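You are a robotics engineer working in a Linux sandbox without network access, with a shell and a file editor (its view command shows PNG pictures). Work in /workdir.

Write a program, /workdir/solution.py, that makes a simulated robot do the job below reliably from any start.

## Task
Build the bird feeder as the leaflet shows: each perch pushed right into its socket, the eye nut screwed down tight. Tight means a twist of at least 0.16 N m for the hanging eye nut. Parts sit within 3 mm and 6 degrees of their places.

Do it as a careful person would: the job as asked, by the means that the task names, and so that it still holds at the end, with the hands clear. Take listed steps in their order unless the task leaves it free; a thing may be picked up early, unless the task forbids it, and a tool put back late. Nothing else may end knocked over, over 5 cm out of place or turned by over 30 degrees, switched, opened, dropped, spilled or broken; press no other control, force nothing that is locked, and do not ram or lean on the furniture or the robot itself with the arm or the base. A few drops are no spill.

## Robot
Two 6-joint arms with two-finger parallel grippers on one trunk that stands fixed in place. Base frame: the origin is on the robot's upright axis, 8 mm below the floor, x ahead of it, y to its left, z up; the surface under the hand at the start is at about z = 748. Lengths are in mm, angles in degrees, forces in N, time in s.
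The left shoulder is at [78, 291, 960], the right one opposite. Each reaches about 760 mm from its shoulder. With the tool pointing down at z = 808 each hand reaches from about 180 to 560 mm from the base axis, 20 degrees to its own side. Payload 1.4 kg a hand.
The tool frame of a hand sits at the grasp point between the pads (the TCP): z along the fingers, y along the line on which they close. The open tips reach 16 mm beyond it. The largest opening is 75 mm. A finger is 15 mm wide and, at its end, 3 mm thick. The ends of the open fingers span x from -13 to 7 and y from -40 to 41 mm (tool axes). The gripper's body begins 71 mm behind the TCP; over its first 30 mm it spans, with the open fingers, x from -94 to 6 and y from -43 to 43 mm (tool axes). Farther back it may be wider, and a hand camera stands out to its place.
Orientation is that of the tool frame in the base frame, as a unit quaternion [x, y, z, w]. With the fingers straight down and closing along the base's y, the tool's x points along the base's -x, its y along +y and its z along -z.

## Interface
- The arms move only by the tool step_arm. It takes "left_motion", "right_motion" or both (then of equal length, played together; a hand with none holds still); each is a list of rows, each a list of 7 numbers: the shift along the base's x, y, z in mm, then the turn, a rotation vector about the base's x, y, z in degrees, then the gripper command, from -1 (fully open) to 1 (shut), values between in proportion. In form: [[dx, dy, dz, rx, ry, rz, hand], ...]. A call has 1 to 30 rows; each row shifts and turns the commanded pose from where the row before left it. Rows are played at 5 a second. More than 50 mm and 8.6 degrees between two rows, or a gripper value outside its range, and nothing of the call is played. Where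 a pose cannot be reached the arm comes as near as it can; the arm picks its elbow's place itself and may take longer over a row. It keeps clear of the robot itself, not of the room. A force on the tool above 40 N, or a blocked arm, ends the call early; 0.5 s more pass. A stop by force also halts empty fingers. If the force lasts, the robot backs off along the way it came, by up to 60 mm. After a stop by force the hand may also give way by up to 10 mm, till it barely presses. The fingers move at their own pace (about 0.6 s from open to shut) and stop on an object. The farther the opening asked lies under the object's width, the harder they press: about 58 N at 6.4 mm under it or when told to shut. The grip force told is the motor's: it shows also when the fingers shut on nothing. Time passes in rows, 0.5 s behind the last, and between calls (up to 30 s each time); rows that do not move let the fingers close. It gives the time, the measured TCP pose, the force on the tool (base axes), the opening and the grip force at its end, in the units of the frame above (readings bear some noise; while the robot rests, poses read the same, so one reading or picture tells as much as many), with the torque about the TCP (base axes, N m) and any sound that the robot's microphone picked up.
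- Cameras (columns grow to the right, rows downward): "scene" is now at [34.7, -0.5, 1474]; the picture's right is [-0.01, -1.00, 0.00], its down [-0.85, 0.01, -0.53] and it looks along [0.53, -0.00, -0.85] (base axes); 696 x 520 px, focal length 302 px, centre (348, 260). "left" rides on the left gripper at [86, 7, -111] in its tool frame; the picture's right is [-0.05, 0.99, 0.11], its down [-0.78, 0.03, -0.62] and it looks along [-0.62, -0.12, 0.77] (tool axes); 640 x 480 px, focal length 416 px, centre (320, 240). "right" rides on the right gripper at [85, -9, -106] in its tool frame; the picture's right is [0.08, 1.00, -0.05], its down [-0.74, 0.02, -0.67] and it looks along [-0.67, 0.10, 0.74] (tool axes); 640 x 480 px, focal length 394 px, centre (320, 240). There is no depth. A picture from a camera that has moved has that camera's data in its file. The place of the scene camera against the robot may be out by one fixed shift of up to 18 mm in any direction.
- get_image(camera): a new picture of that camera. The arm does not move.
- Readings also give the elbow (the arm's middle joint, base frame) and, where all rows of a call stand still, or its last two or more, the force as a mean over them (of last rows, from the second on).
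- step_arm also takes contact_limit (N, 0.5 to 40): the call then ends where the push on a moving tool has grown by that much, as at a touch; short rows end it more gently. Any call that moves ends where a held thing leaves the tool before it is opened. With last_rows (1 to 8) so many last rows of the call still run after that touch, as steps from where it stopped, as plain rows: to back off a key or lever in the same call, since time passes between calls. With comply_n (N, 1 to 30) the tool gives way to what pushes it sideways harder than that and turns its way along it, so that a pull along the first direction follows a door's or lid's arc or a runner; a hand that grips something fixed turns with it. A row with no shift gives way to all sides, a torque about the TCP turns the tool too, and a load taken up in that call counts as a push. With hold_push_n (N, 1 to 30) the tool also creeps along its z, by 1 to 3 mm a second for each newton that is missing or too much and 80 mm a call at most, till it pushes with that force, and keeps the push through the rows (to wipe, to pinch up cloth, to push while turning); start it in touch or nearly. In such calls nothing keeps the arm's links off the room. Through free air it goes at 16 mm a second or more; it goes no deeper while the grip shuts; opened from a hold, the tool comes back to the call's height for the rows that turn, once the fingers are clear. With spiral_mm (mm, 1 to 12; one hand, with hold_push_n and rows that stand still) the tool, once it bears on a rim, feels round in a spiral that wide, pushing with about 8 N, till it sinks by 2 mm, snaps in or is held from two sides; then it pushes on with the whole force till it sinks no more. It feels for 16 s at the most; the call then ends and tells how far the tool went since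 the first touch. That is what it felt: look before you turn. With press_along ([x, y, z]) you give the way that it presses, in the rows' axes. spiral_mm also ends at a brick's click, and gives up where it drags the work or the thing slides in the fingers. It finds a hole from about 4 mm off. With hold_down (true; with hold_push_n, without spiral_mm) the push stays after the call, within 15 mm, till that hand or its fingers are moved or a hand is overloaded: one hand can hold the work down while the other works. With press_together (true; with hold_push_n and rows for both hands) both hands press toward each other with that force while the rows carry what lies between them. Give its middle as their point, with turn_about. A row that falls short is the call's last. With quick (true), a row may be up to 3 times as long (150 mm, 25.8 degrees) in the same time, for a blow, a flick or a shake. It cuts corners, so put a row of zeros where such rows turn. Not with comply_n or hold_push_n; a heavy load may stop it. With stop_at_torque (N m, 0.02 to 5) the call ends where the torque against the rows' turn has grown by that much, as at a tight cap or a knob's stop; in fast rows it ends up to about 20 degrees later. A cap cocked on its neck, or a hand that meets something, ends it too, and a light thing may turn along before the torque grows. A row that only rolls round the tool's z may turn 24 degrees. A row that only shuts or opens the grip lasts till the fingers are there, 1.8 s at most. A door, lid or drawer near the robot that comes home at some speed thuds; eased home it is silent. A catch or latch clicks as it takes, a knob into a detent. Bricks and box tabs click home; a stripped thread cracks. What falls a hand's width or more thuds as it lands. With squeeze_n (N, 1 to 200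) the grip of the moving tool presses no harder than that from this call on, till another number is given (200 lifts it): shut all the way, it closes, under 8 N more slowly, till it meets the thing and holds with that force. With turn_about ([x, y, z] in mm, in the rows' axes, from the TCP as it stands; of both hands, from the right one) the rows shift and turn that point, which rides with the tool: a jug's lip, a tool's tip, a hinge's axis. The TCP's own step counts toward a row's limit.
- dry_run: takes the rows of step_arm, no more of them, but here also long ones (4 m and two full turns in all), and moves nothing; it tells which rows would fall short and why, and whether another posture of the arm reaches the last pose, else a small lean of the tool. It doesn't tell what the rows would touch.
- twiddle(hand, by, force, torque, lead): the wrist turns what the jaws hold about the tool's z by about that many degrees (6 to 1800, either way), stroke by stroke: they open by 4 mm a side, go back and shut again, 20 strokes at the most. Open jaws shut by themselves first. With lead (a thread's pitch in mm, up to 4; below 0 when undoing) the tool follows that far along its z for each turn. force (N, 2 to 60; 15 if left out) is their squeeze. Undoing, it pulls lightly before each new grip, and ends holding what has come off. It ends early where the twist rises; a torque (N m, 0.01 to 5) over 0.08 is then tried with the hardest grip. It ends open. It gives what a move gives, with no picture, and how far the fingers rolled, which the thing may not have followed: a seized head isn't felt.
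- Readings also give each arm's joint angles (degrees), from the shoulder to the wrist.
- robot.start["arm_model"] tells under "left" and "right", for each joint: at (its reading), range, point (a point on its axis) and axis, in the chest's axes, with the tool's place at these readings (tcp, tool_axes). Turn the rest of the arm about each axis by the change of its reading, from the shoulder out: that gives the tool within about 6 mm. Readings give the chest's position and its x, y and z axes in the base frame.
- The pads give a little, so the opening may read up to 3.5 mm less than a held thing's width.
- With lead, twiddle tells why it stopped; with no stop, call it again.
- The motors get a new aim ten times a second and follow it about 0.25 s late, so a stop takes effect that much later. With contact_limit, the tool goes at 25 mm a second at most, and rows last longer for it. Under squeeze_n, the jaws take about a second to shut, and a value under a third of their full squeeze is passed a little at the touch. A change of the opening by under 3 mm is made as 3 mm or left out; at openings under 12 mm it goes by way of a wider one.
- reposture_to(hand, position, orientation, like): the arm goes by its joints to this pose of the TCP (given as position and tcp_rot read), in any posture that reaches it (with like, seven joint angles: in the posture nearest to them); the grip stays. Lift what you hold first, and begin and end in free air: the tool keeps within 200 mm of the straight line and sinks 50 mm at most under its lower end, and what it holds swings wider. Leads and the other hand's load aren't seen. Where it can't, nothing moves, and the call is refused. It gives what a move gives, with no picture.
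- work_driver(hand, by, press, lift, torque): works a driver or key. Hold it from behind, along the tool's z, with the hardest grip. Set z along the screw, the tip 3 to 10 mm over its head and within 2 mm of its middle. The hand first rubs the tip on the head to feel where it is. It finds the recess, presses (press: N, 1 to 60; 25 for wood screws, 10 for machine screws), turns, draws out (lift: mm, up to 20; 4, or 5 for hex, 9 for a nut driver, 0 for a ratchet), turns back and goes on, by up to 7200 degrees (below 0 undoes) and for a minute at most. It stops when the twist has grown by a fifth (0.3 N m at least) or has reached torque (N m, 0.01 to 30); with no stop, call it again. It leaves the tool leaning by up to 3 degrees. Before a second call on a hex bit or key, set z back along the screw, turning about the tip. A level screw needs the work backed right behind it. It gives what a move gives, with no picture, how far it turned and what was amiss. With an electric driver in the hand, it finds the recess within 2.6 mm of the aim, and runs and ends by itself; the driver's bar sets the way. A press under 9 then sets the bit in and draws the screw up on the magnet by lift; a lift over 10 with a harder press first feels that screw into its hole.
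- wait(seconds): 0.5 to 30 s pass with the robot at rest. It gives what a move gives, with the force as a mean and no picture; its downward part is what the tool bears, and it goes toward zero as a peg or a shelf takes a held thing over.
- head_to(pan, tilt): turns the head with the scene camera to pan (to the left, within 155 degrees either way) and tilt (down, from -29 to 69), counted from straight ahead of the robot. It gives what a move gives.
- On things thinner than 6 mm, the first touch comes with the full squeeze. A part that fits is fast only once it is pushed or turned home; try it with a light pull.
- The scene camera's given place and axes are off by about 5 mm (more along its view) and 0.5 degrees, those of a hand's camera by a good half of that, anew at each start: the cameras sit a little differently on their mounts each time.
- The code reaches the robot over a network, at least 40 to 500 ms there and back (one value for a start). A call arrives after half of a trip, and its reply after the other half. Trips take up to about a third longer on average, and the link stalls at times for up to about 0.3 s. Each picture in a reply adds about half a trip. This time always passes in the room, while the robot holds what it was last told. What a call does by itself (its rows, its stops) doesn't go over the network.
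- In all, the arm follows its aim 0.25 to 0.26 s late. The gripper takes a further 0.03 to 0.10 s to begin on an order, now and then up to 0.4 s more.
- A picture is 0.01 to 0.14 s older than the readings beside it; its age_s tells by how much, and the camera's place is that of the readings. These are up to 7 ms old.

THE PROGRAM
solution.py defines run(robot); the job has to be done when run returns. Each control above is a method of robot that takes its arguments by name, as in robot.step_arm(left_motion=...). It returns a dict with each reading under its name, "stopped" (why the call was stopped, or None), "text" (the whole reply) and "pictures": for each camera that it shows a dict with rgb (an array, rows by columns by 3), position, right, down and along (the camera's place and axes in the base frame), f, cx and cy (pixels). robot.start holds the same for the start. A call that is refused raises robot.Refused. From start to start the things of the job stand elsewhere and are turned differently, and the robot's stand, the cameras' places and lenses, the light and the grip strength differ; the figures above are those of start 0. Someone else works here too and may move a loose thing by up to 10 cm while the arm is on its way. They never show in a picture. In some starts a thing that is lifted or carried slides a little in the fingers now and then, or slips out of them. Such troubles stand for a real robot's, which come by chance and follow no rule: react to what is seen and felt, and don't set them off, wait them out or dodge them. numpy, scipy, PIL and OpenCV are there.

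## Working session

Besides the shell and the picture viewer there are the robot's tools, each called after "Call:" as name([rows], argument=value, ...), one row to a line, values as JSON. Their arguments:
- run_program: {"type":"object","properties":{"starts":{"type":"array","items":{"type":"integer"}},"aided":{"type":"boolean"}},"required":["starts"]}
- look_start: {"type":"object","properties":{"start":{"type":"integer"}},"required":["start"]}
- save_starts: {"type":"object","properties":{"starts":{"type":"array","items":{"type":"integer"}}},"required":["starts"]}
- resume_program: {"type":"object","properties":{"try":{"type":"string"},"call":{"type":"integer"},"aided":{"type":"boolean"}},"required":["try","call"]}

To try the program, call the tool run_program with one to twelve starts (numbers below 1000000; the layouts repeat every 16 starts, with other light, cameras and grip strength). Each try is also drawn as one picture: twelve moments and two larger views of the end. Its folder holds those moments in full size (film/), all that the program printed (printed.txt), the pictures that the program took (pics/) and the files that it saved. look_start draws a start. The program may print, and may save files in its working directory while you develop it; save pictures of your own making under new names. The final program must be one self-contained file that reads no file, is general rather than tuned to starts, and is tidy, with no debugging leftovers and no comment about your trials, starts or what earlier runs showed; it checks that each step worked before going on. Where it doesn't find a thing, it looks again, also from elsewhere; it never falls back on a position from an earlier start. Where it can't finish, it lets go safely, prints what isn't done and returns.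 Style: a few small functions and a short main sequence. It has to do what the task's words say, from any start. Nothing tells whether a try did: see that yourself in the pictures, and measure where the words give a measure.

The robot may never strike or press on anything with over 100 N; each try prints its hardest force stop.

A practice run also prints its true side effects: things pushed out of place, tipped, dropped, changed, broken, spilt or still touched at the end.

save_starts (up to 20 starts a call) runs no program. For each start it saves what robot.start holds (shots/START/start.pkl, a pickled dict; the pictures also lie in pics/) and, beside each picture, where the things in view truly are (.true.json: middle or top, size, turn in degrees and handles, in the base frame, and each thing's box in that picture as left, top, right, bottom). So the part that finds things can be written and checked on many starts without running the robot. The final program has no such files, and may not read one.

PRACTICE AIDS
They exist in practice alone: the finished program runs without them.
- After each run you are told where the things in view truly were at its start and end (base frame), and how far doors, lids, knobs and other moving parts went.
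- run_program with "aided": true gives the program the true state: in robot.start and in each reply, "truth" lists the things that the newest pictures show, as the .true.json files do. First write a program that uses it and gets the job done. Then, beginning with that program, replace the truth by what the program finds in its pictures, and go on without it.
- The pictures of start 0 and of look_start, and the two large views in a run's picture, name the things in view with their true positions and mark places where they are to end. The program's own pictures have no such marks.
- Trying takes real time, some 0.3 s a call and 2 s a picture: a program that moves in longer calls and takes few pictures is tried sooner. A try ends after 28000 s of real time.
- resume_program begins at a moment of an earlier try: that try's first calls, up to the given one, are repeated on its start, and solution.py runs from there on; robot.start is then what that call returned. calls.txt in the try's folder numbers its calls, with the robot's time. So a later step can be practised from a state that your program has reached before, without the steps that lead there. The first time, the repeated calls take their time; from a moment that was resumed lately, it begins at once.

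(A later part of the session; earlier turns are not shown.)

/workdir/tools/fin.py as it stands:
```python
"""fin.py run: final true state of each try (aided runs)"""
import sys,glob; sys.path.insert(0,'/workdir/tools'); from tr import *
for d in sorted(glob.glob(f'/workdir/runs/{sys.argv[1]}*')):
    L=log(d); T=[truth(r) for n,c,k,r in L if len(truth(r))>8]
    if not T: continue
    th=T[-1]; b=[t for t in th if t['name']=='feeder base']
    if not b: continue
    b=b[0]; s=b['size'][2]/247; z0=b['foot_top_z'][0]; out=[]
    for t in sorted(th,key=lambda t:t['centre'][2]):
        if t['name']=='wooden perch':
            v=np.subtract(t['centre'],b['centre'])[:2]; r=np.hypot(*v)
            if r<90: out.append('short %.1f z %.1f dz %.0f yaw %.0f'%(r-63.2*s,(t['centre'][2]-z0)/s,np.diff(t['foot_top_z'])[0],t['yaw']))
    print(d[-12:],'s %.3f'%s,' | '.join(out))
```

```bash
cd /workdir; cat src/l_detect.py; cat tools/n.sh; cat tools/mall.sh; grep -E "TROUBLE|RELAY|DRAG|LOST|REFUSED" runs/039_*/notes.txt | cut -c10-170
```

```text
# ---------------------------------------------------------------- finding loose parts

# Weights on log RGB that give about 1 for a part against the table, the least that they give, and the range of the
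# part's brightness against the table. The clear tubes look bluer than a deep brown table and greener than a pale one.
TINTS = {
    "base": ([(-2, 2, 0)], 0.4, -9, 0.1),
    "roof": ([(-2, 2, 0)], 0.4, -9, 0.1),
    "ring": ([(-2, 2, 0)], 0.4, -9, -0.25),
    "lid": ([(1.6, -1.6, 0)], 0.42, -9, 0),
    "cone": ([(0.7, 1, -1.7)], -0.1, -0.2, 9),
    "tube": ([(-3, -0.4, 3), (-12, 16, -4.5)], 0.3, -0.35, 9),
    "nut": ([(1.2, 1, -2.2)], 0.1, -9, 0.15),
    "perch": ([(0, 0.7, 0.7)], 0, -0.5, 9),
}
ODDNESS = np.float32([(-6.6, 6.6, 0), (1.65, 1.65, -3.3), (0, 2.3, 0)])


def over_rest(world, point):
    """Whether a point is over the perches' rest; until that is mapped, any point may be."""
    return world.rest is None or (abs(apply(inv(world.rest), point)) < (30, 85, 99)).all()


def centroid(polygon):
    moments = cv2.moments(polygon)
    return np.array([moments["m10"], moments["m01"]]) / (moments["m00"] + 1e-9)


def overlap(first, second, excused=0):
    common = cv2.intersectConvexConvex(first, second)[0]
    return common / max(cv2.contourArea(first) + cv2.contourArea(second) - common - excused, common + 1e-9)


class Scan:
    """A view seen as patches that stand out from the table, whose grain is taken out of the picture."""

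    def __init__(self, view):
        self.view, self.world, self.camera = view, view.world, view.camera.pose()
        self.plane = np.r_[np.c_[view.focal * np.eye(2), view.centre], [Z]] @ (inv(self.camera) @ self.world.table.pose())[:3, [0, 1, 3]]
        tones, free = np.log(cv2.GaussianBlur(view.rgb.astype(np.float32), (0, 0), 0.8) + 8), self.open_to_sight()
        spots = box(np.arange(200, 800, 7), np.arange(-600, 601, 7), [1])
        spots = spots[(spots @ self.world.area.T).max(1) < 40]
        spots = spots[sample(np.pad(np.float32(free[1:-1, 1:-1]), 1), self.pixels(spots[None]))[0] > 0.9]
        self.tones = None
        if len(spots) > 60:
            tones -= np.median(sample(tones, self.pixels(spots[None]))[0], 0)
            self.table = norm(np.diff(tones), axis=2) < 0.25
            if self.world.grain is None:
                self.world.grain = self.grain(tones, spots)
            self.tones = tones - self.bare_table(tones, free & self.table & (tones[..., 1] > -0.35))
            self.oddness = np.sqrt(cv2.GaussianBlur(((self.tones @ ODDNESS.T) ** 2).sum(2), (0, 0), 0.8))
            self.backdrop = cv2.dilate(self.wider_than(np.uint8(self.oddness > 0.35), 65), np.ones((3, 3), np.uint8)) > 0

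    def pixels(self, spots):
        image = spots @ self.plane.T
        return image[..., :2] / np.maximum(image[..., 2:], 1e-3)

    def grain(self, tones, spots):
        """The direction in which the table's colour changes least."""
        ways = spin(Z, np.arange(0, 180, 0.5))[:, None, :3, 0]
        ahead, behind = (sample(tones, self.pixels(spots + length * ways)) for length in (12, -12))
        return ways[np.minimum(norm(ahead - behind, axis=2), 0.15).mean(1).argmin(), 0]

    def bare_table(self, tones, bare):
        """The table's own colour at each pixel: the mean of the bare table along the grain."""
        layers = np.dstack([tones, bare]) * bare[..., None]
        total = sum(cv2.warpPerspective(layers, self.plane @ (np.eye(3) + np.outer(length * self.world.grain, Z)) @ inv(self.plane),
                                        bare.shape[::-1]) for length in np.r_[-75:-20:10, 25:80:10])
        return total[..., :3] / (total[..., 3:] + 0.2)

    def silhouette(self, kind, place):
        cloud = CLOUDS[kind][CLOUDS[kind][:, 2] < (12 if kind == "base" else 99)] * self.world.scale
        return cv2.convexHull(self.view.project(apply(inv(self.camera) @ place, cloud)).clip(-3000, 3000).astype(np.float32))

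    def filled(self, polygon, growth=0):
        mask = cv2.fillConvexPoly(np.zeros(self.view.rgb.shape[:2], np.uint8), np.rint(polygon).astype(np.int32), 1)
        return cv2.dilate(mask, np.ones((2 * growth + 1,) * 2, np.uint8)) > 0

    def open_to_sight(self, *ignore):
        """The pixels that neither the robot nor a known part covers."""
        covered = [self.filled(self.silhouette(part.kind, part.pose()), 1) for part in self.world.parts if part not in ignore]
        return np.isinf(self.view.robot_depth) & ~np.any(covered, 0)

    def wider_than(self, cue, width):
        """What is left of a cue where things narrower than so many millimetres are taken out."""
        size = int(width * self.view.focal / (origin(self.camera)[2] - self.world.level)) | 1
        return cv2.morphologyEx(cue, cv2.MORPH_OPEN, np.ones((size, size), np.uint8))

    def likeness(self, kind):
        likeness = (self.tones @ np.float32(TINTS[kind][0]).T).max(2)
        return likeness - self.wider_than(likeness, 12) if kind == "perch" else likeness

    def presence(self, part):
        """How well a part stands out where it is believed to be; None if that can't be seen."""
        polygon = self.silhouette(part.kind, part.pose())
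        inside, around = (self.filled(polygon, growth) & self.open_to_sight(part) for growth in (0, 7))
        if self.tones is None or inside.sum() < 0.7 * cv2.contourArea(polygon) + 5 or around.sum() < inside.sum() + 20:
            return None
        return max(np.clip(cue[inside], 0, 1).mean() - np.clip(np.median(cue[around & ~inside]), 0, 1)
                   for cue in (self.likeness(part.kind), self.oddness))

    def on_plane(self, pixel, height):
        ray = self.camera[:3, :3] @ np.r_[(pixel - self.view.centre) / self.view.focal, 1]
        return origin(self.camera) + ray * (self.world.level + height - origin(self.camera)[2]) / min(ray[2], -1e-3)

    def patches(self, kind):
        """The outlines and the strength of patches that have about a part's colour and size and lie on the table."""
        likeness, free, (_, least, darkest, brightest) = self.likeness(kind), self.open_to_sight(), TINTS[kind]
        cues = likeness, likeness * ~self.backdrop, self.oddness, self.oddness * ~self.backdrop
        for mask in [cue > level for cue in cues for level in (0.25, 0.37, 0.55, 0.8, 1.1)]:
            for contour in cv2.findContours(np.uint8(mask & free), cv2.RETR_LIST, cv2.CHAIN_APPROX_SIMPLE)[0]:
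                if cv2.contourArea(contour, oriented=True) > -12:
                    continue
                polygon = cv2.convexHull(np.float32(contour + [(0.5, 0), (-0.5, 0), (0, 0.5), (0, -0.5)]).reshape(-1, 2))
                spot = self.on_plane(centroid(polygon), 15)
                expected = self.silhouette(kind, pose(spot - 15 * Z) @ stances(self.world, kind)[0])
                if 180 < spot[0] < 900 and abs(spot[1]) < 700 and 0.35 < cv2.contourArea(polygon) / (cv2.contourArea(expected) + 1) < 2.2:
                    inside, around = self.filled(polygon), self.filled(polygon, 6) & ~self.filled(polygon, 2)
                    strength = min(likeness[inside].mean(), 1)
                    if (strength > least and darkest < np.median(self.tones[inside, 1]) < brightest
                            and free[inside].mean() > 0.8 and self.table[around].mean() > 0.4):
                        yield polygon, strength

    def stances(self, kind):
        """Parts are taken to have fallen over only once the work has begun."""
        return stances(self.world, kind)[:None if self.world.stack else 1]

    def covers(self, kind, polygon):
        """Poses in which a part lies centred on a patch."""
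        lift = (REST_HEIGHT - 4) * (kind == "perch" and over_rest(self.world, self.on_plane(centroid(polygon), REST_HEIGHT)))
        for stance in self.stances(kind):
            height = apply(stance, CLOUDS[kind])[:, 2].clip(0, 58).mean() + lift
            spot = self.on_plane(centroid(polygon), height)
            for yaw in range(0, 360, 15) if stance[2, 2] < 0.7 else range(0, 180, {"ring": 10, "perch": 5}.get(kind, 180)):
                place = pose(spot + (lift - height) * Z, yaw * Z) @ stance
                yield pose(spot - self.on_plane(centroid(self.silhouette(kind, place)), height)) @ place

    def completed(self, kind, polygon, place):
        """The best overlap with a patch, and the pose for it, if the rest of the part may lie where it can't be made out."""
        blind, trials = (self.backdrop | ~self.open_to_sight()) & ~self.filled(polygon), []
        for shifted in pose(box(range(-14, 15, 7), range(-14, 15, 7), [0])) @ place:
            silhouette = self.silhouette(kind, shifted)
            trials.append((overlap(polygon, silhouette, 0.7 * np.count_nonzero(blind & self.filled(silhouette))), shifted))
        return max(trials, key=lambda trial: trial[0])

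    def candidates(self, kind):
        """For the best patches, a score and the pose in which a part covers them best."""
        found, best = [], []
        for polygon, strength in self.patches(kind):
            bonus = (0.5 if kind == "perch" else 0.3) * strength
            for place in self.covers(kind, polygon):
                found.append((overlap(polygon, self.silhouette(kind, place)) + bonus, bonus, polygon, place))
        for score, bonus, polygon, place in sorted(found, key=lambda entry: -entry[0]):
            if score > 0.65 and len(best) < 6 * len(self.stances(kind)) and all(
                    norm(origin(place) - origin(other)) > 20 or place[:3, 2] @ other[:3, 2] < 0.7 for _, other in best):
                score, place = self.completed(kind, polygon, place)
                best.append((score + bonus, place))
        return best


def in_row(world, place, others):
    """Whether another perch lies beside this place, as they do on their rest."""
    return any(abs(local[0, 0]) > 0.94 and abs(local[0, 3]) < 20 and abs(abs(local[1, 3]) - 36) < 8
               for local in [inv(place) @ other for other in others + [perch.pose() for perch in world.loose("perch")]])


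def sighted(view, part, place):
    """Tells the belief that a part lies on the table in the direction in which a camera sees this place."""
    part.lay(place, 4)
    part.scatter(100)
    ray = unit(apply(inv(place), origin(view.camera.pose())))
    view.world.belief.tighten(relative_jacobian(view, part)[:3], (np.eye(3) - np.outer(ray, ray)) / 12)


def detect(view, part, standard):
    """Searches a picture for a missing part. It is taken to be at the best patch, if that is up to the standard."""
    world, scan, trials = view.world, Scan(view), []
    before, candidates = world.belief.state(), scan.candidates(part.kind) if scan.tones is not None else []
    for score, place in candidates:
        if part.kind == "perch" and not in_row(world, place, [other for _, other in candidates]):
            score -= 0.3
        sighted(view, part, place)
        world.parts.append(part)
        trials.append((score + (fit(view, part) or 0), part.nominal, world.belief.state()))
        trace_trial(view, part, score, trials[-1][0] - score)
        world.parts.remove(part)
        world.belief.restore(before)
    score, part.nominal, state = max(trials, key=lambda trial: trial[0], default=(0, part.nominal, None))
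    if score > standard + 0.4 * (view.camera is world.head and len(scan.stances(part.kind)) > 1):
        world.belief.restore(state)
        part.scatter(3, 6)
        world.missing.remove(part)
        world.parts.append(part)
        note("found", part.kind, score, origin(part.pose()))


#!/bin/bash
# n.sh run start from to [width] [exclude]: notes between two call numbers
awk -v a=$3 -v b=$4 '/^\[[0-9]+ t/{n=substr($1,2)+0; if(n>=a&&n<=b){$2="";$3="";print}}' /workdir/runs/$1_start$2/notes.txt | tr -s ' ' | grep -vE "${6:-zzzz}" | cut -c2-${5:-140}
#!/bin/bash
# runs the mock on the given starts and prints one line each
export OMP_NUM_THREADS=1 OPENBLAS_NUM_THREADS=1
cd /workdir; echo "$@" | tr ' ' '\n' | xargs -P2 -I{} sh -c 'python tools/mock.py {} > tmp/mock_{}.txt 2>&1'
for k in "$@"; do f=tmp/mock/$k/notes.txt
echo "$k: $(grep LINE $f | tail -1 | cut -d' ' -f5- | tr -s ' ') R:$(grep RELAY $f | cut -d' ' -f5 | tr '\n' ' ')$(grep -c DRAG $f) $(grep -E 'STEP|DONE' $f | tail -1) $(tail -1 tmp/mock_$k.txt | cut -c1-80)"; rm tmp/mock_$k.txt; done
start48/notes.txt:[249 t513 w689] TROUBLE the jaws missed the ring
start48/notes.txt:[510 t1063 w1512] RELAY nut 6.15 right [ 320. -190.  768.] 4.03 35
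start49/notes.txt:[226 t428 w583] RELAY ring 35.98 left [580.    90.   743.92] -1.97 9
start49/notes.txt:[490 t958 w1396] TROUBLE there is no way to shift the nut
start49/notes.txt:[501 t983 w1416] TROUBLE there is no way to shift the nut
start49/notes.txt:[512 t998 w1430] TROUBLE there is no way to shift the nut
start49/notes.txt:[523 t1014 w1446] TROUBLE there is no way to shift the nut
start49/notes.txt:[534 t1030 w1461] TROUBLE there is no way to shift the nut
start49/notes.txt:[545 t1046 w1479] TROUBLE there is no way to shift the nut
start50/notes.txt:[68 t125 w166] LOST tube 0.37 0.56 [745.84 -14.43 743.66]
start50/notes.txt:[90 t168 w208] TROUBLE a tube is nowhere to be seen
start50/notes.txt:[159 t273 w315] LOST tube 0.36 0.56 [747.59 -13.99 743.5 ]
start50/notes.txt:[181 t313 w357] TROUBLE a tube is nowhere to be seen
start50/notes.txt:[248 t419 w474] LOST tube 0.36 0.57 [747.22 -15.34 743.44]
start50/notes.txt:[256 t429 w485] LOST tube 0.39 0.55 [747.64 -14.79 743.45]
start50/notes.txt:[320 t536 w599] LOST tube 0.36 0.55 [746.75 -15.11 743.35]
start50/notes.txt:[342 t577 w637] TROUBLE a tube is nowhere to be seen
start50/notes.txt:[433 t722 w787] TROUBLE a tube is nowhere to be seen
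start50/notes.txt:[500 t826 w889] LOST tube 0.33 0.57 [748.6  -16.54 743.3 ]
start50/notes.txt:[502 t829 w893] LOST tube 0.39 0.56 [744.77 -15.97 743.3 ]
start50/notes.txt:[524 t869 w932] TROUBLE a tube is nowhere to be seen
start50/notes.txt:[591 t973 w1031] LOST tube 0.36 0.58 [746.34 -17.2  743.16]
start50/notes.txt:[615 t1019 w1079] TROUBLE a tube is nowhere to be seen
start51/notes.txt:[406 t907 w1371] TROUBLE the lid is not where it was
start51/notes.txt:[485 t1088 w1577] RELAY nut 6.71 right [410.   280.   762.56] -19.35 23
start52/notes.txt:[365 t703 w1063] TROUBLE a perch is not home
start52/notes.txt:[521 t1026 w1525] RELAY nut 5.36 left [310.   370.   752.74] 28.39 42
start53/notes.txt:[362 t730 w1149] TROUBLE the jaws missed the perch
start53/notes.txt:[523 t1070 w1623] RELAY nut 6.3 right [470.   160.   750.63] -39.4 40
start55/notes.txt:[29 t59 w91] LOST perch 0.29 0 [ 443.44 -254.5   754.64]
start55/notes.txt:[196 t406 w554] TROUBLE a perch cannot be made out and has to be felt for
start55/notes.txt:[514 t1094 w1519] TROUBLE the roof is not on its seat
start55/notes.txt:[529 t1133 w1550] RELAY nut 5.24 right [ 550.   -390.    755.59] -29.59 46
start55/notes.txt:[540 t1162 w1570] TROUBLE the right arm is held back
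start55/notes.txt:[559 t1206 w1621] RELAY nut 5.11 left [460.    60.   755.69] 159.39 37
start55/notes.txt:[569 t1239 w1687] TROUBLE the left arm is held back
start55/notes.txt:[581 t1261 w1716] RELAY nut 4.56 right [440.    70.   755.97] -34.91 82
start55/notes.txt:[591 t1292 w1778] TROUBLE the jaws missed the nut
start55/notes.txt:[602 t1315 w1800] RELAY nut 5.04 right [500.    10.   756.01] -49.24 32
start55/notes.txt:[613 t1345 w1827] TROUBLE the right arm is held back
start55/notes.txt:[634 t1388 w1883] RELAY nut 5.37 left [ 360.   -150.    756.07] 10.23 60
start55/notes.txt:[638 t1407 w1900] TROUBLE the nut is not where it was
start55/notes.txt:[649 t1428 w1919] TROUBLE there is no way to shift the nut
start56/notes.txt:[25 t51 w71] LOST roof 0.93 0 [ 575.89 -339.16  755.27]
start56/notes.txt:[195 t411 w522] TROUBLE there is no way to shift the tube
start56/notes.txt:[200 t427 w535] LOST perch 0.11 0.64 [ 407.52 -233.68  769.93]
start56/notes.txt:[204 t436 w546] LOST perch 0.13 0.68 [ 374.13 -226.04  769.99]
start56/notes.txt:[206 t441 w550] TROUBLE there is no way to shift the tube
start56/notes.txt:[217 t460 w570] TROUBLE there is no way to shift the tube
start56/notes.txt:[228 t478 w589] TROUBLE there is no way to shift the tube
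start56/notes.txt:[239 t496 w606] TROUBLE there is no way to shift the tube
start56/notes.txt:[250 t514 w624] TROUBLE there is no way to shift the tube
start59/notes.txt:[441 t912 w1407] TROUBLE a move ended early (stopped in row 13 (left hand): the arm was blocked (arm near the other arm); the commanded pose is
start59/notes.txt:[572 t1182 w2086] TROUBLE a perch cannot be made out and has to be felt for
start59/notes.txt:[594 t1240 w2129] TROUBLE the jaws missed the perch
start59/notes.txt:[643 t1367 w2265] TROUBLE there is no way to shift the perch
start59/notes.txt:[654 t1386 w2284] TROUBLE there is no way to shift the perch
start59/notes.txt:[665 t1404 w2302] TROUBLE there is no way to shift the perch
start60/notes.txt:[227 t462 w568] RELAY perch 8.22 right [490.   130.   746.62] 40.0 23
start60/notes.txt:[428 t908 w1227] RELAY perch 11.73 right [540.    80.   745.41] 14.28 20
start60/notes.txt:[854 t1856 w2844] TROUBLE there is no room to push a perch in
start62/notes.txt:[59 t120 w142] RELAY ring 36.19 right [420.   130.   743.79] 15.24 9
start62/notes.txt:[182 t383 w437] TROUBLE the jaws missed the ring
start62/notes.txt:[534 t1124 w1554] TROUBLE there is no way to shift the nut
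start62/notes.txt:[545 t1149 w1572] TROUBLE there is no way to shift the nut
start62/notes.txt:[556 t1166 w1588] TROUBLE there is no way to shift the nut
start62/notes.txt:[567 t1182 w1604] TROUBLE there is no way to shift the nut
start62/notes.txt:[578 t1199 w1619] TROUBLE there is no way to shift the nut
start62/notes.txt:[589 t1215 w1636] TROUBLE there is no way to shift the nut
start63/notes.txt:[30 t69 w70] DRAG [-40. -80.   0.] 15.1 left
start63/notes.txt:[44 t103 w128] RELAY cone 21.82 left [520.   -10.   746.67] 97.55 9
start63/notes.txt:[119 t273 w301] TROUBLE the cone is not on its seat
start63/notes.txt:[454 t1070 w1443] TROUBLE the tube is not where it was
start63/notes.txt:[565 t1321 w1742] RELAY nut 6.78 right [320.   230.   759.29] -178.08 23
```

```bash
cd /workdir; tools/n.sh 039 59 415 470 150 "settle|fit " | head -90
```

```text
415 look414 right base:.88/1 ring:.74/4 perch:1.00/2 perch:.91/6
418 look417 right ring:.83/3
419 grip ring 56.4 [-0.5 -0.92 -2.09 -0.16 0.15 0.02]
421 look420 left base:.79/8 ring:.74/1 tube:.95/1 ring:.99/1
421 look421 right base:.90/1 tube:.81/26 ring:.80/7
421 seek base [0.86]
421 look421 right perch:.95/1
421 look420 left perch:.94/1
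421 seek perch [0.95]
421 watch [-0.45 0.8 -0.32 -0.03 0.19 -0.03]
424 look423 left base:.87/18 ring:.56/11 tube:.78/0 ring:.94/1
424 look424 right base:.90/1 tube:.77/15 ring:.81/1
424 seek base [0.81]
424 look424 right perch:1.00/1
424 look423 left perch:.93/3
424 seek perch [0.96]
424 watch [-0.44 0.91 -0.55 -0.01 -0.19 -0.23]
424 line up [ 2.41 -3.4 -0.97]
429 look428 left base:.70/36 ring:.71/1 tube:.89/2 ring:.97/5
429 look429 right base:.89/1 tube:.77/11 ring:.81/0
429 seek base [0.82]
429 look429 right perch:1.00/1
429 look428 left perch:.96/2
429 seek perch [0.98]
429 watch [-0.33 0.82 -0.27 -0.01 0.09 -0.04]
429 line up [ 3.31 -7.13 0.08]
430 thrust 1.12
431 pressed 4.51
431 pressed 4.51
432 entered 4.02 [ 2.29 -3.4 -0.13]
434 look433 left base:.81/5 ring:.65/1 tube:.85/5 ring:.96/1
434 look434 right base:.87/10 tube:.69/4 ring:.82/5
434 seek base [0.81]
434 look434 right
434 look433 left perch:.94/0
434 seek perch [0.94]
434 watch [-0.15 0.78 -0.25 -0.01 -0.16 0.04]
437 slid [ 2.25 -1. -0.38]
439 STOPPED stopped in row 13 (left hand): the arm was blocked (arm near the other arm); the commanded pose is now the measured one []
441 TROUBLE a move ended early (stopped in row 13 (left hand): the arm was blocked (arm near the other arm); the commanded pose is now the measured o
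451 look451 scene base:.68/3 ring:.42/1! tube:.95/1 ring:.89/0 base:.68/3 ring:.50/1 tube:.93/0 ring:.91/2 base:.67/3 ring:.52/1 tube:.95/1 ring:.90/
451 seek base [0.63 0.75 0.76]
453 look451 scene base:.68/1 roof:.95/0 ring:.89/0 ring:.52/1! lid:.80/0 tube:.77/0 tube:.95/1 perch:.71/4 perch:.96/1 perch:1.00/3 nut:.79/1
453 look453 scene base:.70/1 ring:.52/0 tube:.95/0 ring:.84/0
453 seek base [0.75]
455 look453 scene base:.70/0 roof:.95/1 ring:.84/0 ring:.53/0 lid:.80/0 tube:.80/0 tube:.95/0 perch:.63/0 perch:.90/1 perch:.92/2 nut:.74/3
455 look455 scene base:.67/0 ring:.43/0! tube:.90/1 ring:.87/0 base:.60/1 ring:.53/0 tube:.67/21 ring:.82/8 base:.65/0 ring:.53/0! tube:.90/8 ring:.7
455 seek base [0.61 0.66 0.58]
464 look455 scene base:.67/0 roof:.93/0 ring:.87/0 ring:.53/0! lid:.85/0 tube:.74/0 tube:.87/1 perch:.77/0 perch:.85/3 perch:.95/0 nut:.81/0
464 look459 left base:.58/5 ring:.74/3 ring:.60/1 tube:.89/4 perch:.93/3 perch:.83/0
464 look464 left base:.65/6 roof:.97/4 ring:.76/4 ring:.68/1 tube:.93/4 perch:.93/8 perch:.89/0
464 PERCH 3 12.6 left
464 FETCH perch 3.21 left -65.7 32.0
467 look466 left base:.62/2 roof:.95/2 ring:.81/2 ring:.76/1 tube:.87/1 perch:.90/3 perch:.94/0
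469 look468 left perch:.88/2
```

```bash
cd /workdir; cat tools/ov.py | head -60; cat tools/tr.py; cat tools/refit.py
```

```text
import sys; sys.path.insert(0,'/workdir/tools'); from mont import mont
from PIL import Image, ImageDraw
import numpy as np,glob,argparse
a=argparse.ArgumentParser(); a.add_argument('run'); a.add_argument('n',nargs='+',type=int); a.add_argument('-k',default='240,260,1040,960'); a.add_argument('-s',type=float,default=.75); a.add_argument('-c',type=int,default=3); a.add_argument('-raw',action='store_true'); a=a.parse_args()
d=glob.glob(f'/workdir/runs/{a.run}*')[0]; ims=[]
for n in a.n:
    f=f'{d}/o{n:04d}.jpg'
    if a.raw or not glob.glob(f):
        from refit import pictures; f=min(pictures(d),key=lambda x:abs(x[0]-n))[2]['file']; im=Image.open(f).convert('RGB'); im=im.resize((im.width*2,im.height*2),Image.BICUBIC)
    else: im=Image.open(f)
    if im.width==1280: im=im.rotate(180)
    im=im.crop(tuple(map(int,a.k.split(',')))); im=im.resize((int(im.width*a.s),int(im.height*a.s)),Image.LANCZOS); ImageDraw.Draw(im).text((4,4),str(n),fill=(255,0,255),font_size=20); ims.append(np.array(im))
mont(ims,'/workdir/tmp/m.png',a.c)
"""tr.py run_start [from to]: truth changes per call"""
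import sys; sys.path.insert(0,'/workdir/tools'); from jj import *
def truth(r):
    th=r.get('truth'); return (th['things'] if isinstance(th,dict) else th) or []
if __name__=='__main__':
    lo,hi=map(int,sys.argv[2:4]); seen=set()
    for n,c,k,r in log('/workdir/runs/'+sys.argv[1]):
        now={(t['name'].split()[-1],*map(int,t['centre']),int(t['yaw']),int(t['tilt'])) for t in truth(r)}
        if lo<=n<=hi and now-seen: print(n,*sorted(now-seen))
        seen|=now
import sys,pickle,glob,cv2,os; sys.path.insert(0,'/workdir/tools'); from jj import *
np.set_printoptions(precision=2,suppress=True,linewidth=200)
def files(d): return [f for f in sorted(glob.glob(d+'/pics/*.png'),key=lambda f:int(os.path.basename(f).split('_')[0])) if '/000_' not in f]
def pictures(d):
    L=[(n,k['camera'],r['pictures'][k['camera']]) for n,c,k,r in log(d) if c=='get_image']
    return [(n,name,dict(p,file=f)) for (n,name,p),f in zip(L,files(d)[-len(L):])]
def viewof(w,name,p):
    p=dict(p,rgb=cv2.imread(p['file'])[...,::-1].copy())
    arm={a.name:a for a in w.arms}.get(name)
    if arm: arm.follow(S.camera_pose(p)@S.inv(arm.camera_mount))
    else: w.head.nominal=S.camera_pose(p)
    return S.View(w,p,arm.camera if arm else w.head)
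def worlds(d):
    import zlib; V={}
    with open(d+'/views.pkl','rb') as f:
        while 1:
            try: n,name,z=pickle.load(f); V[n]=z
            except EOFError: return lambda n: pickle.loads(zlib.decompress(V[n]))
def notes(d):
    import re; return [(int(m[1]),m[2]) for l in open(d+'/notes.txt') for m in [re.match(r'\[(\d+) \S+ \S+ (.*)',l)] if m]
```

```bash
cd /workdir; export OMP_NUM_THREADS=1 PYTHONPATH=$PYTHONPATH:/workdir; tools/n.sh 039 59 400 441 170 "look|seek|watch" | head -40; python tools/tr.py 039_start59 400 670 | cut -c1-220
```

```text
401 settle [ 0.21 -1.41 -0.18 -0.07 -0.02 0.02]
403 settle [ 0.57 -0.91 1.61 -0.29 0.03 -0.18]
404 grip perch 6.9 [ 0.93 -0.81 1.34 -0.19 -0.01 -0.01]
406 stand by 70.0 300 20 0.68
415 settle [-1.81 3.44 0.06 -0.05 0.01 0.37]
416 settle [ 1.17 -0.14 1.19 0.16 -0.26 -0.1 ]
418 settle [ 0.13 -0.9 -0.8 -0.17 0.04 -0.07]
419 grip ring 56.4 [-0.5 -0.92 -2.09 -0.16 0.15 0.02]
422 settle [-0.09 0.2 -0.66 0.15 0.22 0.03]
424 line up [ 2.41 -3.4 -0.97]
425 settle [ 1.4 1.11 2.3 -0.27 -0.36 0.07]
426 settle [ 0.83 1.31 -0.92 -0.16 -0.05 0.03]
427 settle [ 1.13 -0.9 0.55 -0.05 -0.08 -0.03]
429 line up [ 3.31 -7.13 0.08]
430 settle [-1.38 -2.02 1.03 -0.12 -0. -0.26]
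430 thrust 1.12
431 pressed 4.51
431 pressed 4.51
432 entered 4.02 [ 2.29 -3.4 -0.13]
437 slid [ 2.25 -1. -0.38]
439 STOPPED stopped in row 13 (left hand): the arm was blocked (arm near the other arm); the commanded pose is now the measured one []
441 TROUBLE a move ended early (stopped in row 13 (left hand): the arm was blocked (arm near the other arm); the commanded pose is now the measured one)
404 ('perch', 365, -126, 747, 101, 3)
405 ('perch', 365, -127, 792, 101, 3)
406 ('perch', 554, 132, 863, 111, 78)
410 ('perch', 559, 123, 844, 111, 78)
419 ('perch', 616, -23, 843, -68, 73) ('ring', 593, 36, 857, -69, 0)
422 ('perch', 560, 115, 845, 111, 78) ('perch', 616, -23, 843, -68, 72)
425 ('perch', 560, 117, 842, 111, 78)
426 ('perch', 561, 118, 846, 111, 78)
427 ('perch', 560, 119, 844, 111, 78)
430 ('perch', 565, 110, 844, 111, 77) ('perch', 617, -24, 843, -68, 70) ('ring', 594, 35, 857, -69, 0)
431 ('perch', 565, 108, 845, 111, 77) ('perch', 617, -24, 843, -68, 68)
436 ('perch', 566, 104, 845, 110, 77) ('perch', 616, -24, 843, -68, 68) ('ring', 592, 35, 857, -69, 0)
437 ('perch', 569, 94, 845, 111, 77)
439 ('perch', 570, 98, 845, 112, 77) ('perch', 615, -25, 750, 109, 45) ('perch', 616, -23, 844, -69, 68) ('ring', 593, 37, 858, -70, 1) ('ring', 594, 34, 764, -70, 0) ('tube', 594, 35, 811, -96, 1)
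440 ('perch', 570, 97, 845, 112, 77) ('tube', 594, 35, 811, -95, 1)
442 ('perch', 570, 97, 844, 112, 77)
443 ('perch', 557, 127, 841, 112, 77) ('perch', 615, -23, 844, -69, 67) ('ring', 592, 37, 858, -70, 1) ('tube', 593, 36, 811, -95, 1)
444 ('perch', 558, 127, 886, 112, 77)
445 ('perch', 614, -25, 750, 109, 45) ('perch', 615, -24, 843, -69, 68) ('ring', 593, 35, 857, -70, 0) ('tube', 593, 35, 811, -95, 0)
447 ('perch', 38, 535, 1052, -80, 5)
449 ('perch', 38, 534, 1052, -80, 5)
450 ('perch', 38, 534, 1053, -80, 5)
456 ('perch', 37, 535, 1053, -80, 4)
458 ('perch', 449, 110, 778, 113, 1)
460 ('perch', 452, 109, 741, 113, 1)
462 ('perch', 452, 109, 735, 113, 0)
471 ('perch', 451, 108, 735, 114, 4)
473 ('perch', 451, 109, 778, 114, 4)
474 ('perch', 559, 131, 865, 111, 63)
478 ('perch', 558, 124, 844, 111, 63)
490 ('perch', 562, 116, 843, 110, 63)
493 ('perch', 565, 110, 844, 110, 63)
494 ('perch', 565, 109, 845, 110, 63)
498 ('perch', 560, 113, 845, 110, 63) ('perch', 614, -24, 843, -69, 68)
501 ('perch', 564, 117, 845, 110, 63)
504 ('perch', 563, 115, 846, 110, 63)
505 ('perch', 562, 114, 844, 110, 63)
508 ('perch', 564, 116, 844, 110, 63)
511 ('perch', 565, 110, 843, 110, 62) ('perch', 615, -25, 843, -69, 68)
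512 ('perch', 566, 108, 844, 110, 62)
513 ('perch', 567, 97, 846, 113, 61) ('perch', 614, -23, 843, -69, 68) ('ring', 591, 36, 858, -70, 0) ('tube', 592, 36, 811, -94, 0)
514 ('perch', 567, 97, 846, 113, 60)
517 ('perch', 560, 113, 846, 113, 60)
520 ('perch', 567, 116, 846, 115, 61)
521 ('perch', 567, 117, 845, 116, 61)
522 ('perch', 565, 115, 845, 115, 61)
525 ('perch', 565, 116, 844, 117, 61) ('ring', 591, 35, 858, -70, 0) ('tube', 592, 35, 811, -94, 0)
528 ('perch', 567, 117, 843, 119, 61)
529 ('perch', 567, 117, 844, 119, 61)
532 ('perch', 569, 112, 844, 120, 61)
533 ('perch', 570, 111, 846, 120, 61)
534 ('perch', 572, 100, 853, 120, 62)
538 ('perch', 566, 115, 854, 120, 62)
541 ('perch', 567, 119, 845, 121, 62)
542 ('perch', 567, 116, 848, 121, 62) ('perch', 614, -25, 843, -69, 68)
543 ('perch', 565, 118, 842, 121, 62)
546 ('perch', 568, 118, 844, 122, 62)
547 ('perch', 566, 119, 843, 121, 62)
548 ('perch', 567, 118, 844, 121, 62)
551 ('perch', 571, 111, 845, 121, 62)
552 ('perch', 572, 108, 848, 121, 62)
557 ('perch', 572, 104, 851, 120, 63)
558 ('perch', 578, 94, 850, 122, 63)
561 ('perch', 571, 96, 749, 110, 5) ('perch', 589, 75, 858, 154, 68) ('perch', 611, -20, 846, -70, 68) ('perch', 613, -25, 753, 108, 45) ('ring', 589, 40, 858, -71, 2) ('ring', 592, 36, 765, -70, 2) ('tube', 590, 38, 812
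562 ('perch', 590, 75, 858, 154, 68) ('perch', 611, -20, 846, -69, 68) ('tube', 591, 38, 812, -95, 2)
563 ('perch', 589, 75, 857, 154, 69)
564 ('perch', 712, 129, 735, 24, 73)
567 ('perch', 613, -26, 843, -70, 68) ('tube', 592, 34, 811, -94, 0)
```

```bash
cd /workdir; export OMP_NUM_THREADS=1 PYTHONPATH=$PYTHONPATH:/workdir; python tools/ov.py 039_start59 420 421 428 429 433 434 -k 0,0,1280,960 -s 0.5 -c 3
```

```text
(no output)
```

View /workdir/tmp/m.png

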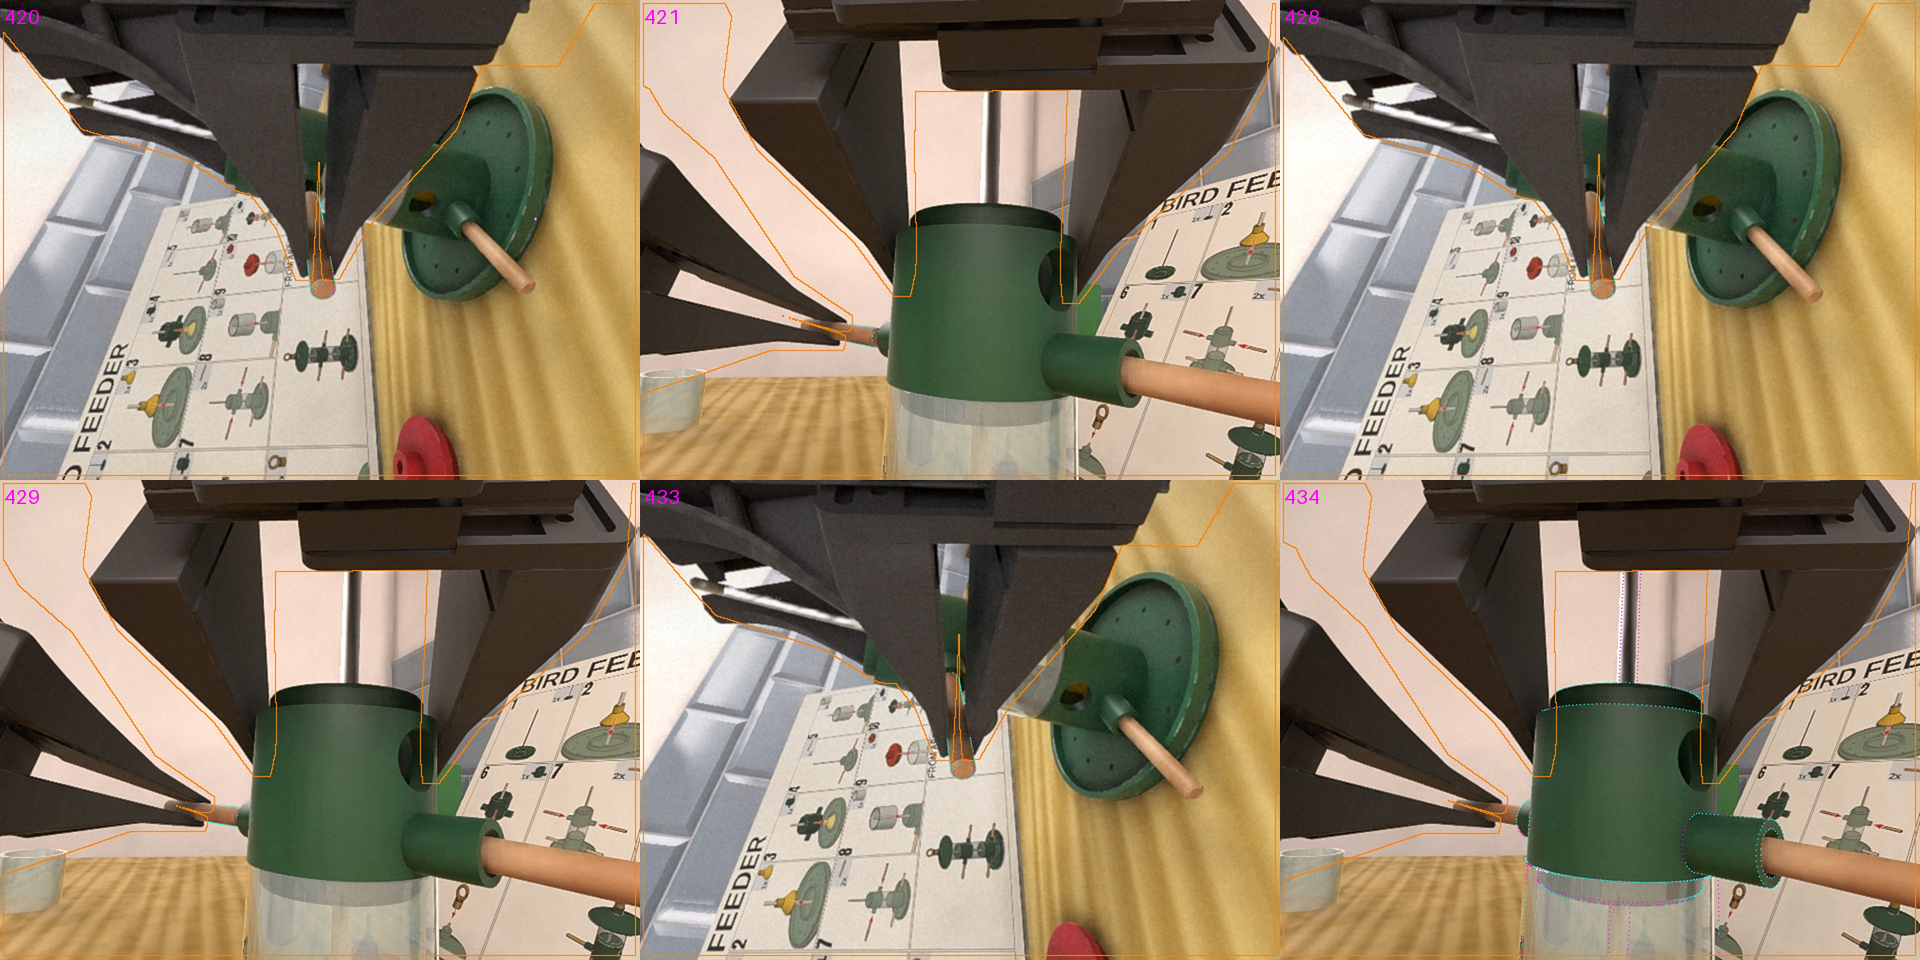

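```bash
cd /workdir; tools/n.sh 039 59 470 525 130 "zzz" | grep -v "look.*perch:[01.]*/[0-9]*$" | head -120
```

```text
472 grip perch 6.6 [ 1.79 -2.25 0.52 -0.24 -0.45 -0.26]
474 stand by 60.0 300 20 0.67
477 look476 left base:.87/2 ring:.55/3 tube:.84/2 base:.87/0 ring:.58/4 tube:.87/4 base:.80/18 ring:.64/0 tube:.72/4
477 look477 right base:.75/1 ring:.48/2! tube:.89/21 ring:.72/8 base:.79/1 ring:.48/2! tube:.96/22 ring:.64/6 base:.79/1 ring:.48
477 seek base [0.66 0.67 0.61]
477 look477 right perch:.95/0
477 look476 left perch:.86/4
477 seek perch [0.9]
477 watch [-2.3 0.51 -1.53 0.01 0.69 0.65]
480 look479 left base:.89/3 ring:.58/7 tube:.94/1 ring:.91/0
480 look480 right base:.73/2 ring:.41/2! tube:.98/15 ring:.68/10
480 seek base [0.71]
480 look480 right perch:.94/1
480 look479 left perch:.90/2
480 seek perch [0.92]
480 watch [-2.69 0.44 -1.4 0.01 1.13 0.92]
483 look482 right base:.81/0 ring:.77/3 tube:.67/6 perch:.95/6 perch:.97/9
483 settle [ 0.64 1.57 2.44 -0. -0.51 0.02]
485 look484 right ring:.81/3
485 settle [-2.31 0.78 -1.03 -0.15 0.39 0.11]
486 settle [ 0.6 -0.94 0.87 0.04 0.21 0.04]
487 grip ring 56.4 [ 0.62 -0.91 1.19 0.13 0.05 0.04]
489 look488 left base:.88/6 ring:.62/2 tube:.91/1 ring:.93/2
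489 look489 right base:.86/6 tube:.82/4 ring:.86/5
489 seek base [0.84]
489 look489 right perch:.95/2
489 look488 left perch:.95/2
489 seek perch [0.95]
489 watch [-2.65 0.6 -1.63 0.04 0.74 0.44]
490 settle [-0.05 -0.14 1.22 0.23 -0.08 -0.06]
492 look491 left base:.86/4 ring:.59/8 tube:.88/0 ring:.93/1
492 look492 right base:.84/1 tube:.93/3 ring:.86/1
492 seek base [0.84]
492 look491 left perch:.95/1
492 seek perch [0.97]
492 watch [-2.34 0.6 -1.51 0.05 0.64 0.42]
492 line up [ 2.47 -4.4 0.82]
493 settle [-0.17 -0.52 0.46 -0.14 -0.03 -0.26]
493 thrust 2.0
494 pressed 4.31
494 pressed 4.31
495 entered 3.55 [ 0.65 -3.55 -0.25]
497 look496 left base:.86/8 ring:.58/4 tube:.95/2 ring:.90/0
497 look497 right base:.84/1 tube:.94/3 ring:.85/4
497 seek base [0.85]
497 look496 left perch:.95/2
497 seek perch [0.97]
497 watch [-1.8 0.6 -1.31 0.06 0.52 0.44]
500 look499 left base:.83/6 ring:.59/1 tube:.92/6 ring:.92/4
500 look500 right base:.85/0 tube:.93/1 ring:.87/3
500 seek base [0.84]
500 look499 left perch:.93/0
500 seek perch [0.96]
500 watch [-1.73 0.62 -1.5 0.08 -0.05 0.37]
501 settle [ 0.01 0.74 -0.16 0.34 0.04 0.06]
503 look502 left base:.40/58! ring:.33/13! tube:.78/1 ring:.56/5 base:.90/1 ring:.54/7 tube:.95/1 ring:.95/1 base:.82/0 ring:.54/
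503 look503 right base:.84/1 tube:.93/2 ring:.87/1 base:.81/1 tube:.96/2 ring:.74/11 base:.84/2 tube:.92/5 ring:.90/16
503 seek base [0.57 0.84 0.84] WIDE
503 look502 left perch:.96/1
503 seek perch [0.98]
503 watch [-1.55 0.64 -1.41 0.1 0.01 0.28]
503 line up [ 1.51 -6.37 -1.16]
504 settle [-0.52 -1.46 -1.31 0.08 0.08 -0.12]
505 settle [-0.25 -1.08 0.58 0.11 -0.21 -0.15]
507 look506 left base:.55/40 ring:.34/13! tube:.51/26 ring:.49/14! base:.82/22 ring:.69/1 tube:.82/0 ring:.87/3 base:.83/0 ring:.
507 look507 right base:.83/1 tube:.86/1 ring:.85/3 base:.85/1 tube:.95/3 ring:.88/4 base:.85/1 tube:.93/4 ring:.88/0
507 seek base [0.51 0.84 0.82] WIDE
507 look506 left perch:.90/1
507 seek perch [0.95]
507 watch [-1.29 0.6 -1.24 0.04 0.01 0.34]
507 line up [ 2.88 -3.02 0.09]
508 settle [-0.37 0.5 1.05 0.09 -0.18 0.14]
510 look509 left base:.72/18 ring:.54/17 tube:.82/3 ring:.85/12
510 look510 right base:.84/1 tube:.93/1 ring:.87/0
510 seek base [0.8]
510 look509 left perch:.96/0
510 seek perch [0.98]
510 watch [-1.03 0.59 -1.14 0.06 -0.06 0.32]
510 line up [ 1.41 -5.56 0.09]
511 settle [-0.13 -2.73 1.58 -0.16 -0.07 -0.51]
511 thrust -0.13
512 pressed 3.19
513 pressed 11.16
514 entered 11.65 [ -0.15 -12.54 2.95]
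516 look515 left base:.83/3 ring:.60/12 tube:.85/2 ring:.94/4
516 look516 right base:.85/1 tube:.68/2 ring:.52/4
516 seek base [0.75]
516 look516 right perch:.97/20
516 look515 left perch:.71/4
516 seek perch [0.84]
516 watch [-0.9 1.75 -1.27 0.13 -1.74 -1.76]
519 look518 left base:.86/3 ring:.63/1 tube:.92/1 ring:.95/5
519 look519 right base:.83/1 tube:.66/1 ring:.51/6
519 seek base [0.77]
519 look519 right perch:.82/3
519 look518 left perch:.72/3
519 seek perch [0.77]
519 watch [-0.15 1.82 -0.72 0.52 -1.69 -1.91]
520 settle [-1.24 -0.37 -0.81 0.06 0.05 0.22]
521 settle [-0.87 -0.81 0.54 0.13 -0.04 -0.34]
522 settle [-0.13 -0.37 -0.01 -0.13 -0.06 0.07]
524 look523 left base:.88/6 ring:.63/3 tube:.87/0 ring:.96/0
524 look524 right base:.81/24 tube:.65/3 ring:.62/17
524 seek base [0.77]
524 look524 right perch:.98/1
524 look523 left perch:.75/15
524 seek perch [0.86]
524 watch [-0.34 2.19 0.1 0.56 -0.21 -2.59]
524 line up [ 4.14 -3.17 -1.19]
525 settle [ 0.96 0.07 0.36 -0.05 -0.02 -0.05]
```

```bash
cd /workdir; export OMP_NUM_THREADS=1 PYTHONPATH=$PYTHONPATH:/workdir; python - <<'E'
import sys; sys.path.insert(0,'tools'); from jj import *
for n,c,k,r in log('/workdir/runs/039_start59'):
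    if 436<=n<=441:
        print(n,c,{a:(len(b) if isinstance(b,list) else b) for a,b in k.items()}); 
        print('   ',[ (a,r.get(a)) for a in ('left_position','right_position','left_contact_force','right_contact_force')])
        if c=='dry_run' or n==439: print(r['text'][:500])
        if n==439:
            import numpy as np
            print(np.cumsum(np.array(k['left_motion'])[:,:3],0).round(1).tolist()); print(np.cumsum(np.array(k['right_motion'])[:,:3],0).round(1)[[11,12,-1]])
E
grep -h DRY runs/03[69]_*/notes.txt | cut -d' ' -f4- | cut -c1-90 | sort | uniq -c | sort -rn | head -8;  grep -c DRY runs/039_*/notes.txt
```

```text
436 step_arm {'left_motion': 3, 'right_motion': 3}
    [('left_position', [557.0, 110.8, 850.2]), ('right_position', [598.6, 40.2, 875.6]), ('left_contact_force', [-0.8, 2.1, -1.6]), ('right_contact_force', [2.4, -1.8, 4.5])]
437 step_arm {'left_motion': 4}
    [('left_position', [560.1, 99.6, 850.0]), ('right_position', [598.6, 40.1, 875.4]), ('left_contact_force', [-4.0, 4.2, 2.5]), ('right_contact_force', [0.7, -1.6, 5.9])]
438 dry_run {'left_motion': 20, 'right_motion': 20}
    [('left_position', None), ('right_position', None), ('left_contact_force', None), ('right_contact_force', None)]
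every row is in reach
439 step_arm {'left_motion': 20, 'right_motion': 20}
    [('left_position', [560.2, 103.7, 849.8]), ('right_position', [601.0, 40.9, 877.2]), ('left_contact_force', [-0.3, 0.7, 1.3]), ('right_contact_force', [0.2, -0.1, 0.0])]
t: 910.6
left_position: [560.2, 103.7, 849.8]
left_tcp_rot: [0.567, 0.546, 0.42, 0.452]
left_contact_force: [-0.3, 0.7, 1.3]
left_torque: [0.0, -0.07, 0.01]
left_grip_width: 6.9
left_gripper_force: 44.9
left_joint angles: [34.5, 48.9, 0.0, 116.9, -59.7, 120.3, -80.7]
left_elbow: [240.0, 175.9, 1134.2]
right_position: [601.0, 40.9, 877.2]
right_tcp_rot: [-0.489, 0.707, 0.232, 0.455]
right_contact_force: [0.2, -0.1, 0.0]
right_torque: [0.05, -0.08, -0.05]
right_grip_width: 56.1
right_gripper_force
[[-4.0, -4.4, 11.5], [4.5, -4.5, -7.6], [-3.8, -10.4, 14.1], [4.8, -10.6, -4.8], [-3.7, -16.3, 16.7], [5.0, -16.7, -1.8], [-3.6, -22.3, 19.4], [5.1, -22.8, 1.1], [-3.7, -28.2, 22.2], [5.1, -28.9, 4.1], [-3.9, -34.2, 24.9], [4.6, -35.1, 7.8], [-3.6, -40.0, 26.5], [3.8, -41.3, 12.1], [-3.4, -45.8, 28.2], [2.9, -47.5, 16.4], [-3.3, -51.6, 29.9], [1.8, -53.7, 20.7], [-3.3, -57.5, 31.7], [-1.4, -60.1, 28.8]]
[[-42.5  19.9 -25. ]
 [-46.1  21.4 -26.9]
 [-71.5  30.8 -39.4]]
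440 reposture_to {'hand': 'left', 'position': 3, 'orientation': 4, 'like': 7}
    [('left_position', [560.4, 104.6, 850.0]), ('right_position', [601.1, 40.5, 877.2]), ('left_contact_force', [0.2, 0.0, 0.1]), ('right_contact_force', [-1.2, 0.2, 0.1])]
441 reposture_to {'hand': 'right', 'position': 3, 'orientation': 4, 'like': 7}
    [('left_position', [560.4, 104.6, 849.9]), ('right_position', [601.6, 40.0, 877.2]), ('left_contact_force', [-0.4, -0.7, -0.1]), ('right_contact_force', [0.6, 0.8, -0.5])]
      2 DRY left hand would fall short: row 17 (row 17: the arm would me
      2 DRY left hand would fall short: row 13 (row 13: the arm would me
      1 DRY left hand would fall short: row 18 (row 18: the arm would me
      1 DRY left hand would fall short: row 17, 19 (row 17: the arm woul
      1 DRY left hand would fall short: row 16 (row 16: the arm would me
      1 DRY left hand would fall short: row 15, 17, 19 (row 15: the arm 
runs/039_start48/notes.txt:0
runs/039_start49/notes.txt:0
runs/039_start50/notes.txt:0
runs/039_start51/notes.txt:0
runs/039_start52/notes.txt:0
runs/039_start53/notes.txt:0
runs/039_start55/notes.txt:0
runs/039_start56/notes.txt:0
runs/039_start59/notes.txt:3
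runs/039_start60/notes.txt:0
runs/039_start62/notes.txt:0
runs/039_start63/notes.txt:0
```

```bash
cd /workdir; export OMP_NUM_THREADS=1 PYTHONPATH=$PYTHONPATH:/workdir; python tools/fin.py 039 2>&1 | cut -c1-260
```

```text
/039_start48 s 1.000 short -0.4 z 20.0 dz 12 yaw 77 | short 2.3 z 20.0 dz 12 yaw 77 | short 0.8 z 114.0 dz 15 yaw 76 | short 0.6 z 114.0 dz 14 yaw -104
/039_start49 s 0.955 short 0.3 z 18.8 dz 11 yaw 98 | short 0.3 z 18.8 dz 11 yaw -82 | short 0.6 z 113.0 dz 14 yaw -81 | short 0.6 z 113.0 dz 11 yaw -79
/039_start50 s 0.988 
/039_start51 s 1.045 short 1.1 z 19.1 dz 12 yaw 100 | short 0.6 z 19.1 dz 15 yaw -81 | short 1.1 z 113.0 dz 15 yaw -81 | short 0.5 z 113.0 dz 13 yaw -83
/039_start52 s 0.960 short 2.0 z 18.8 dz 13 yaw -55 | short 0.1 z 18.8 dz 13 yaw 124 | short 2.0 z 113.6 dz 13 yaw 124 | short -0.2 z 113.6 dz 11 yaw -56
/039_start53 s 1.032 short 0.5 z 19.4 dz 14 yaw 98 | short 1.4 z 19.4 dz 12 yaw 98 | short 0.9 z 113.3 dz 12 yaw -80 | short 0.4 z 113.3 dz 14 yaw 98
/039_start55 s 0.960 short 0.3 z 18.8 dz 13 yaw 67 | short 1.2 z 18.8 dz 11 yaw 68 | short 0.5 z 112.6 dz 11 yaw 69 | short 1.2 z 113.6 dz 13 yaw 67
/039_start56 s 1.049 short 0.8 z 20.0 dz 12 yaw 79 | short 1.4 z 20.0 dz 12 yaw 77
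/039_start59 s 0.992 short 2.2 z 19.2 dz 12 yaw 110 | short -0.4 z 19.2 dz 16 yaw 108 | short 0.6 z 112.9 dz 14 yaw -70
/039_start60 s 1.040 short 0.5 z 20.2 dz 15 yaw -128 | short 0.9 z 20.2 dz 16 yaw -126 | short 1.7 z 113.4 dz 15 yaw -127 | short 0.3 z 114.4 dz 13 yaw -128
/039_start62 s 0.996 short 1.1 z 20.1 dz 12 yaw -89 | short 0.1 z 20.1 dz 14 yaw -88 | short 0.1 z 113.5 dz 14 yaw -89 | short 1.1 z 113.5 dz 15 yaw 90
/039_start63 s 1.049 short 0.8 z 19.1 dz 13 yaw 71 | short 1.1 z 19.1 dz 15 yaw -108 | short 1.1 z 113.5 dz 15 yaw -107 | short 0.5 z 113.5 dz 15 yaw 72
```

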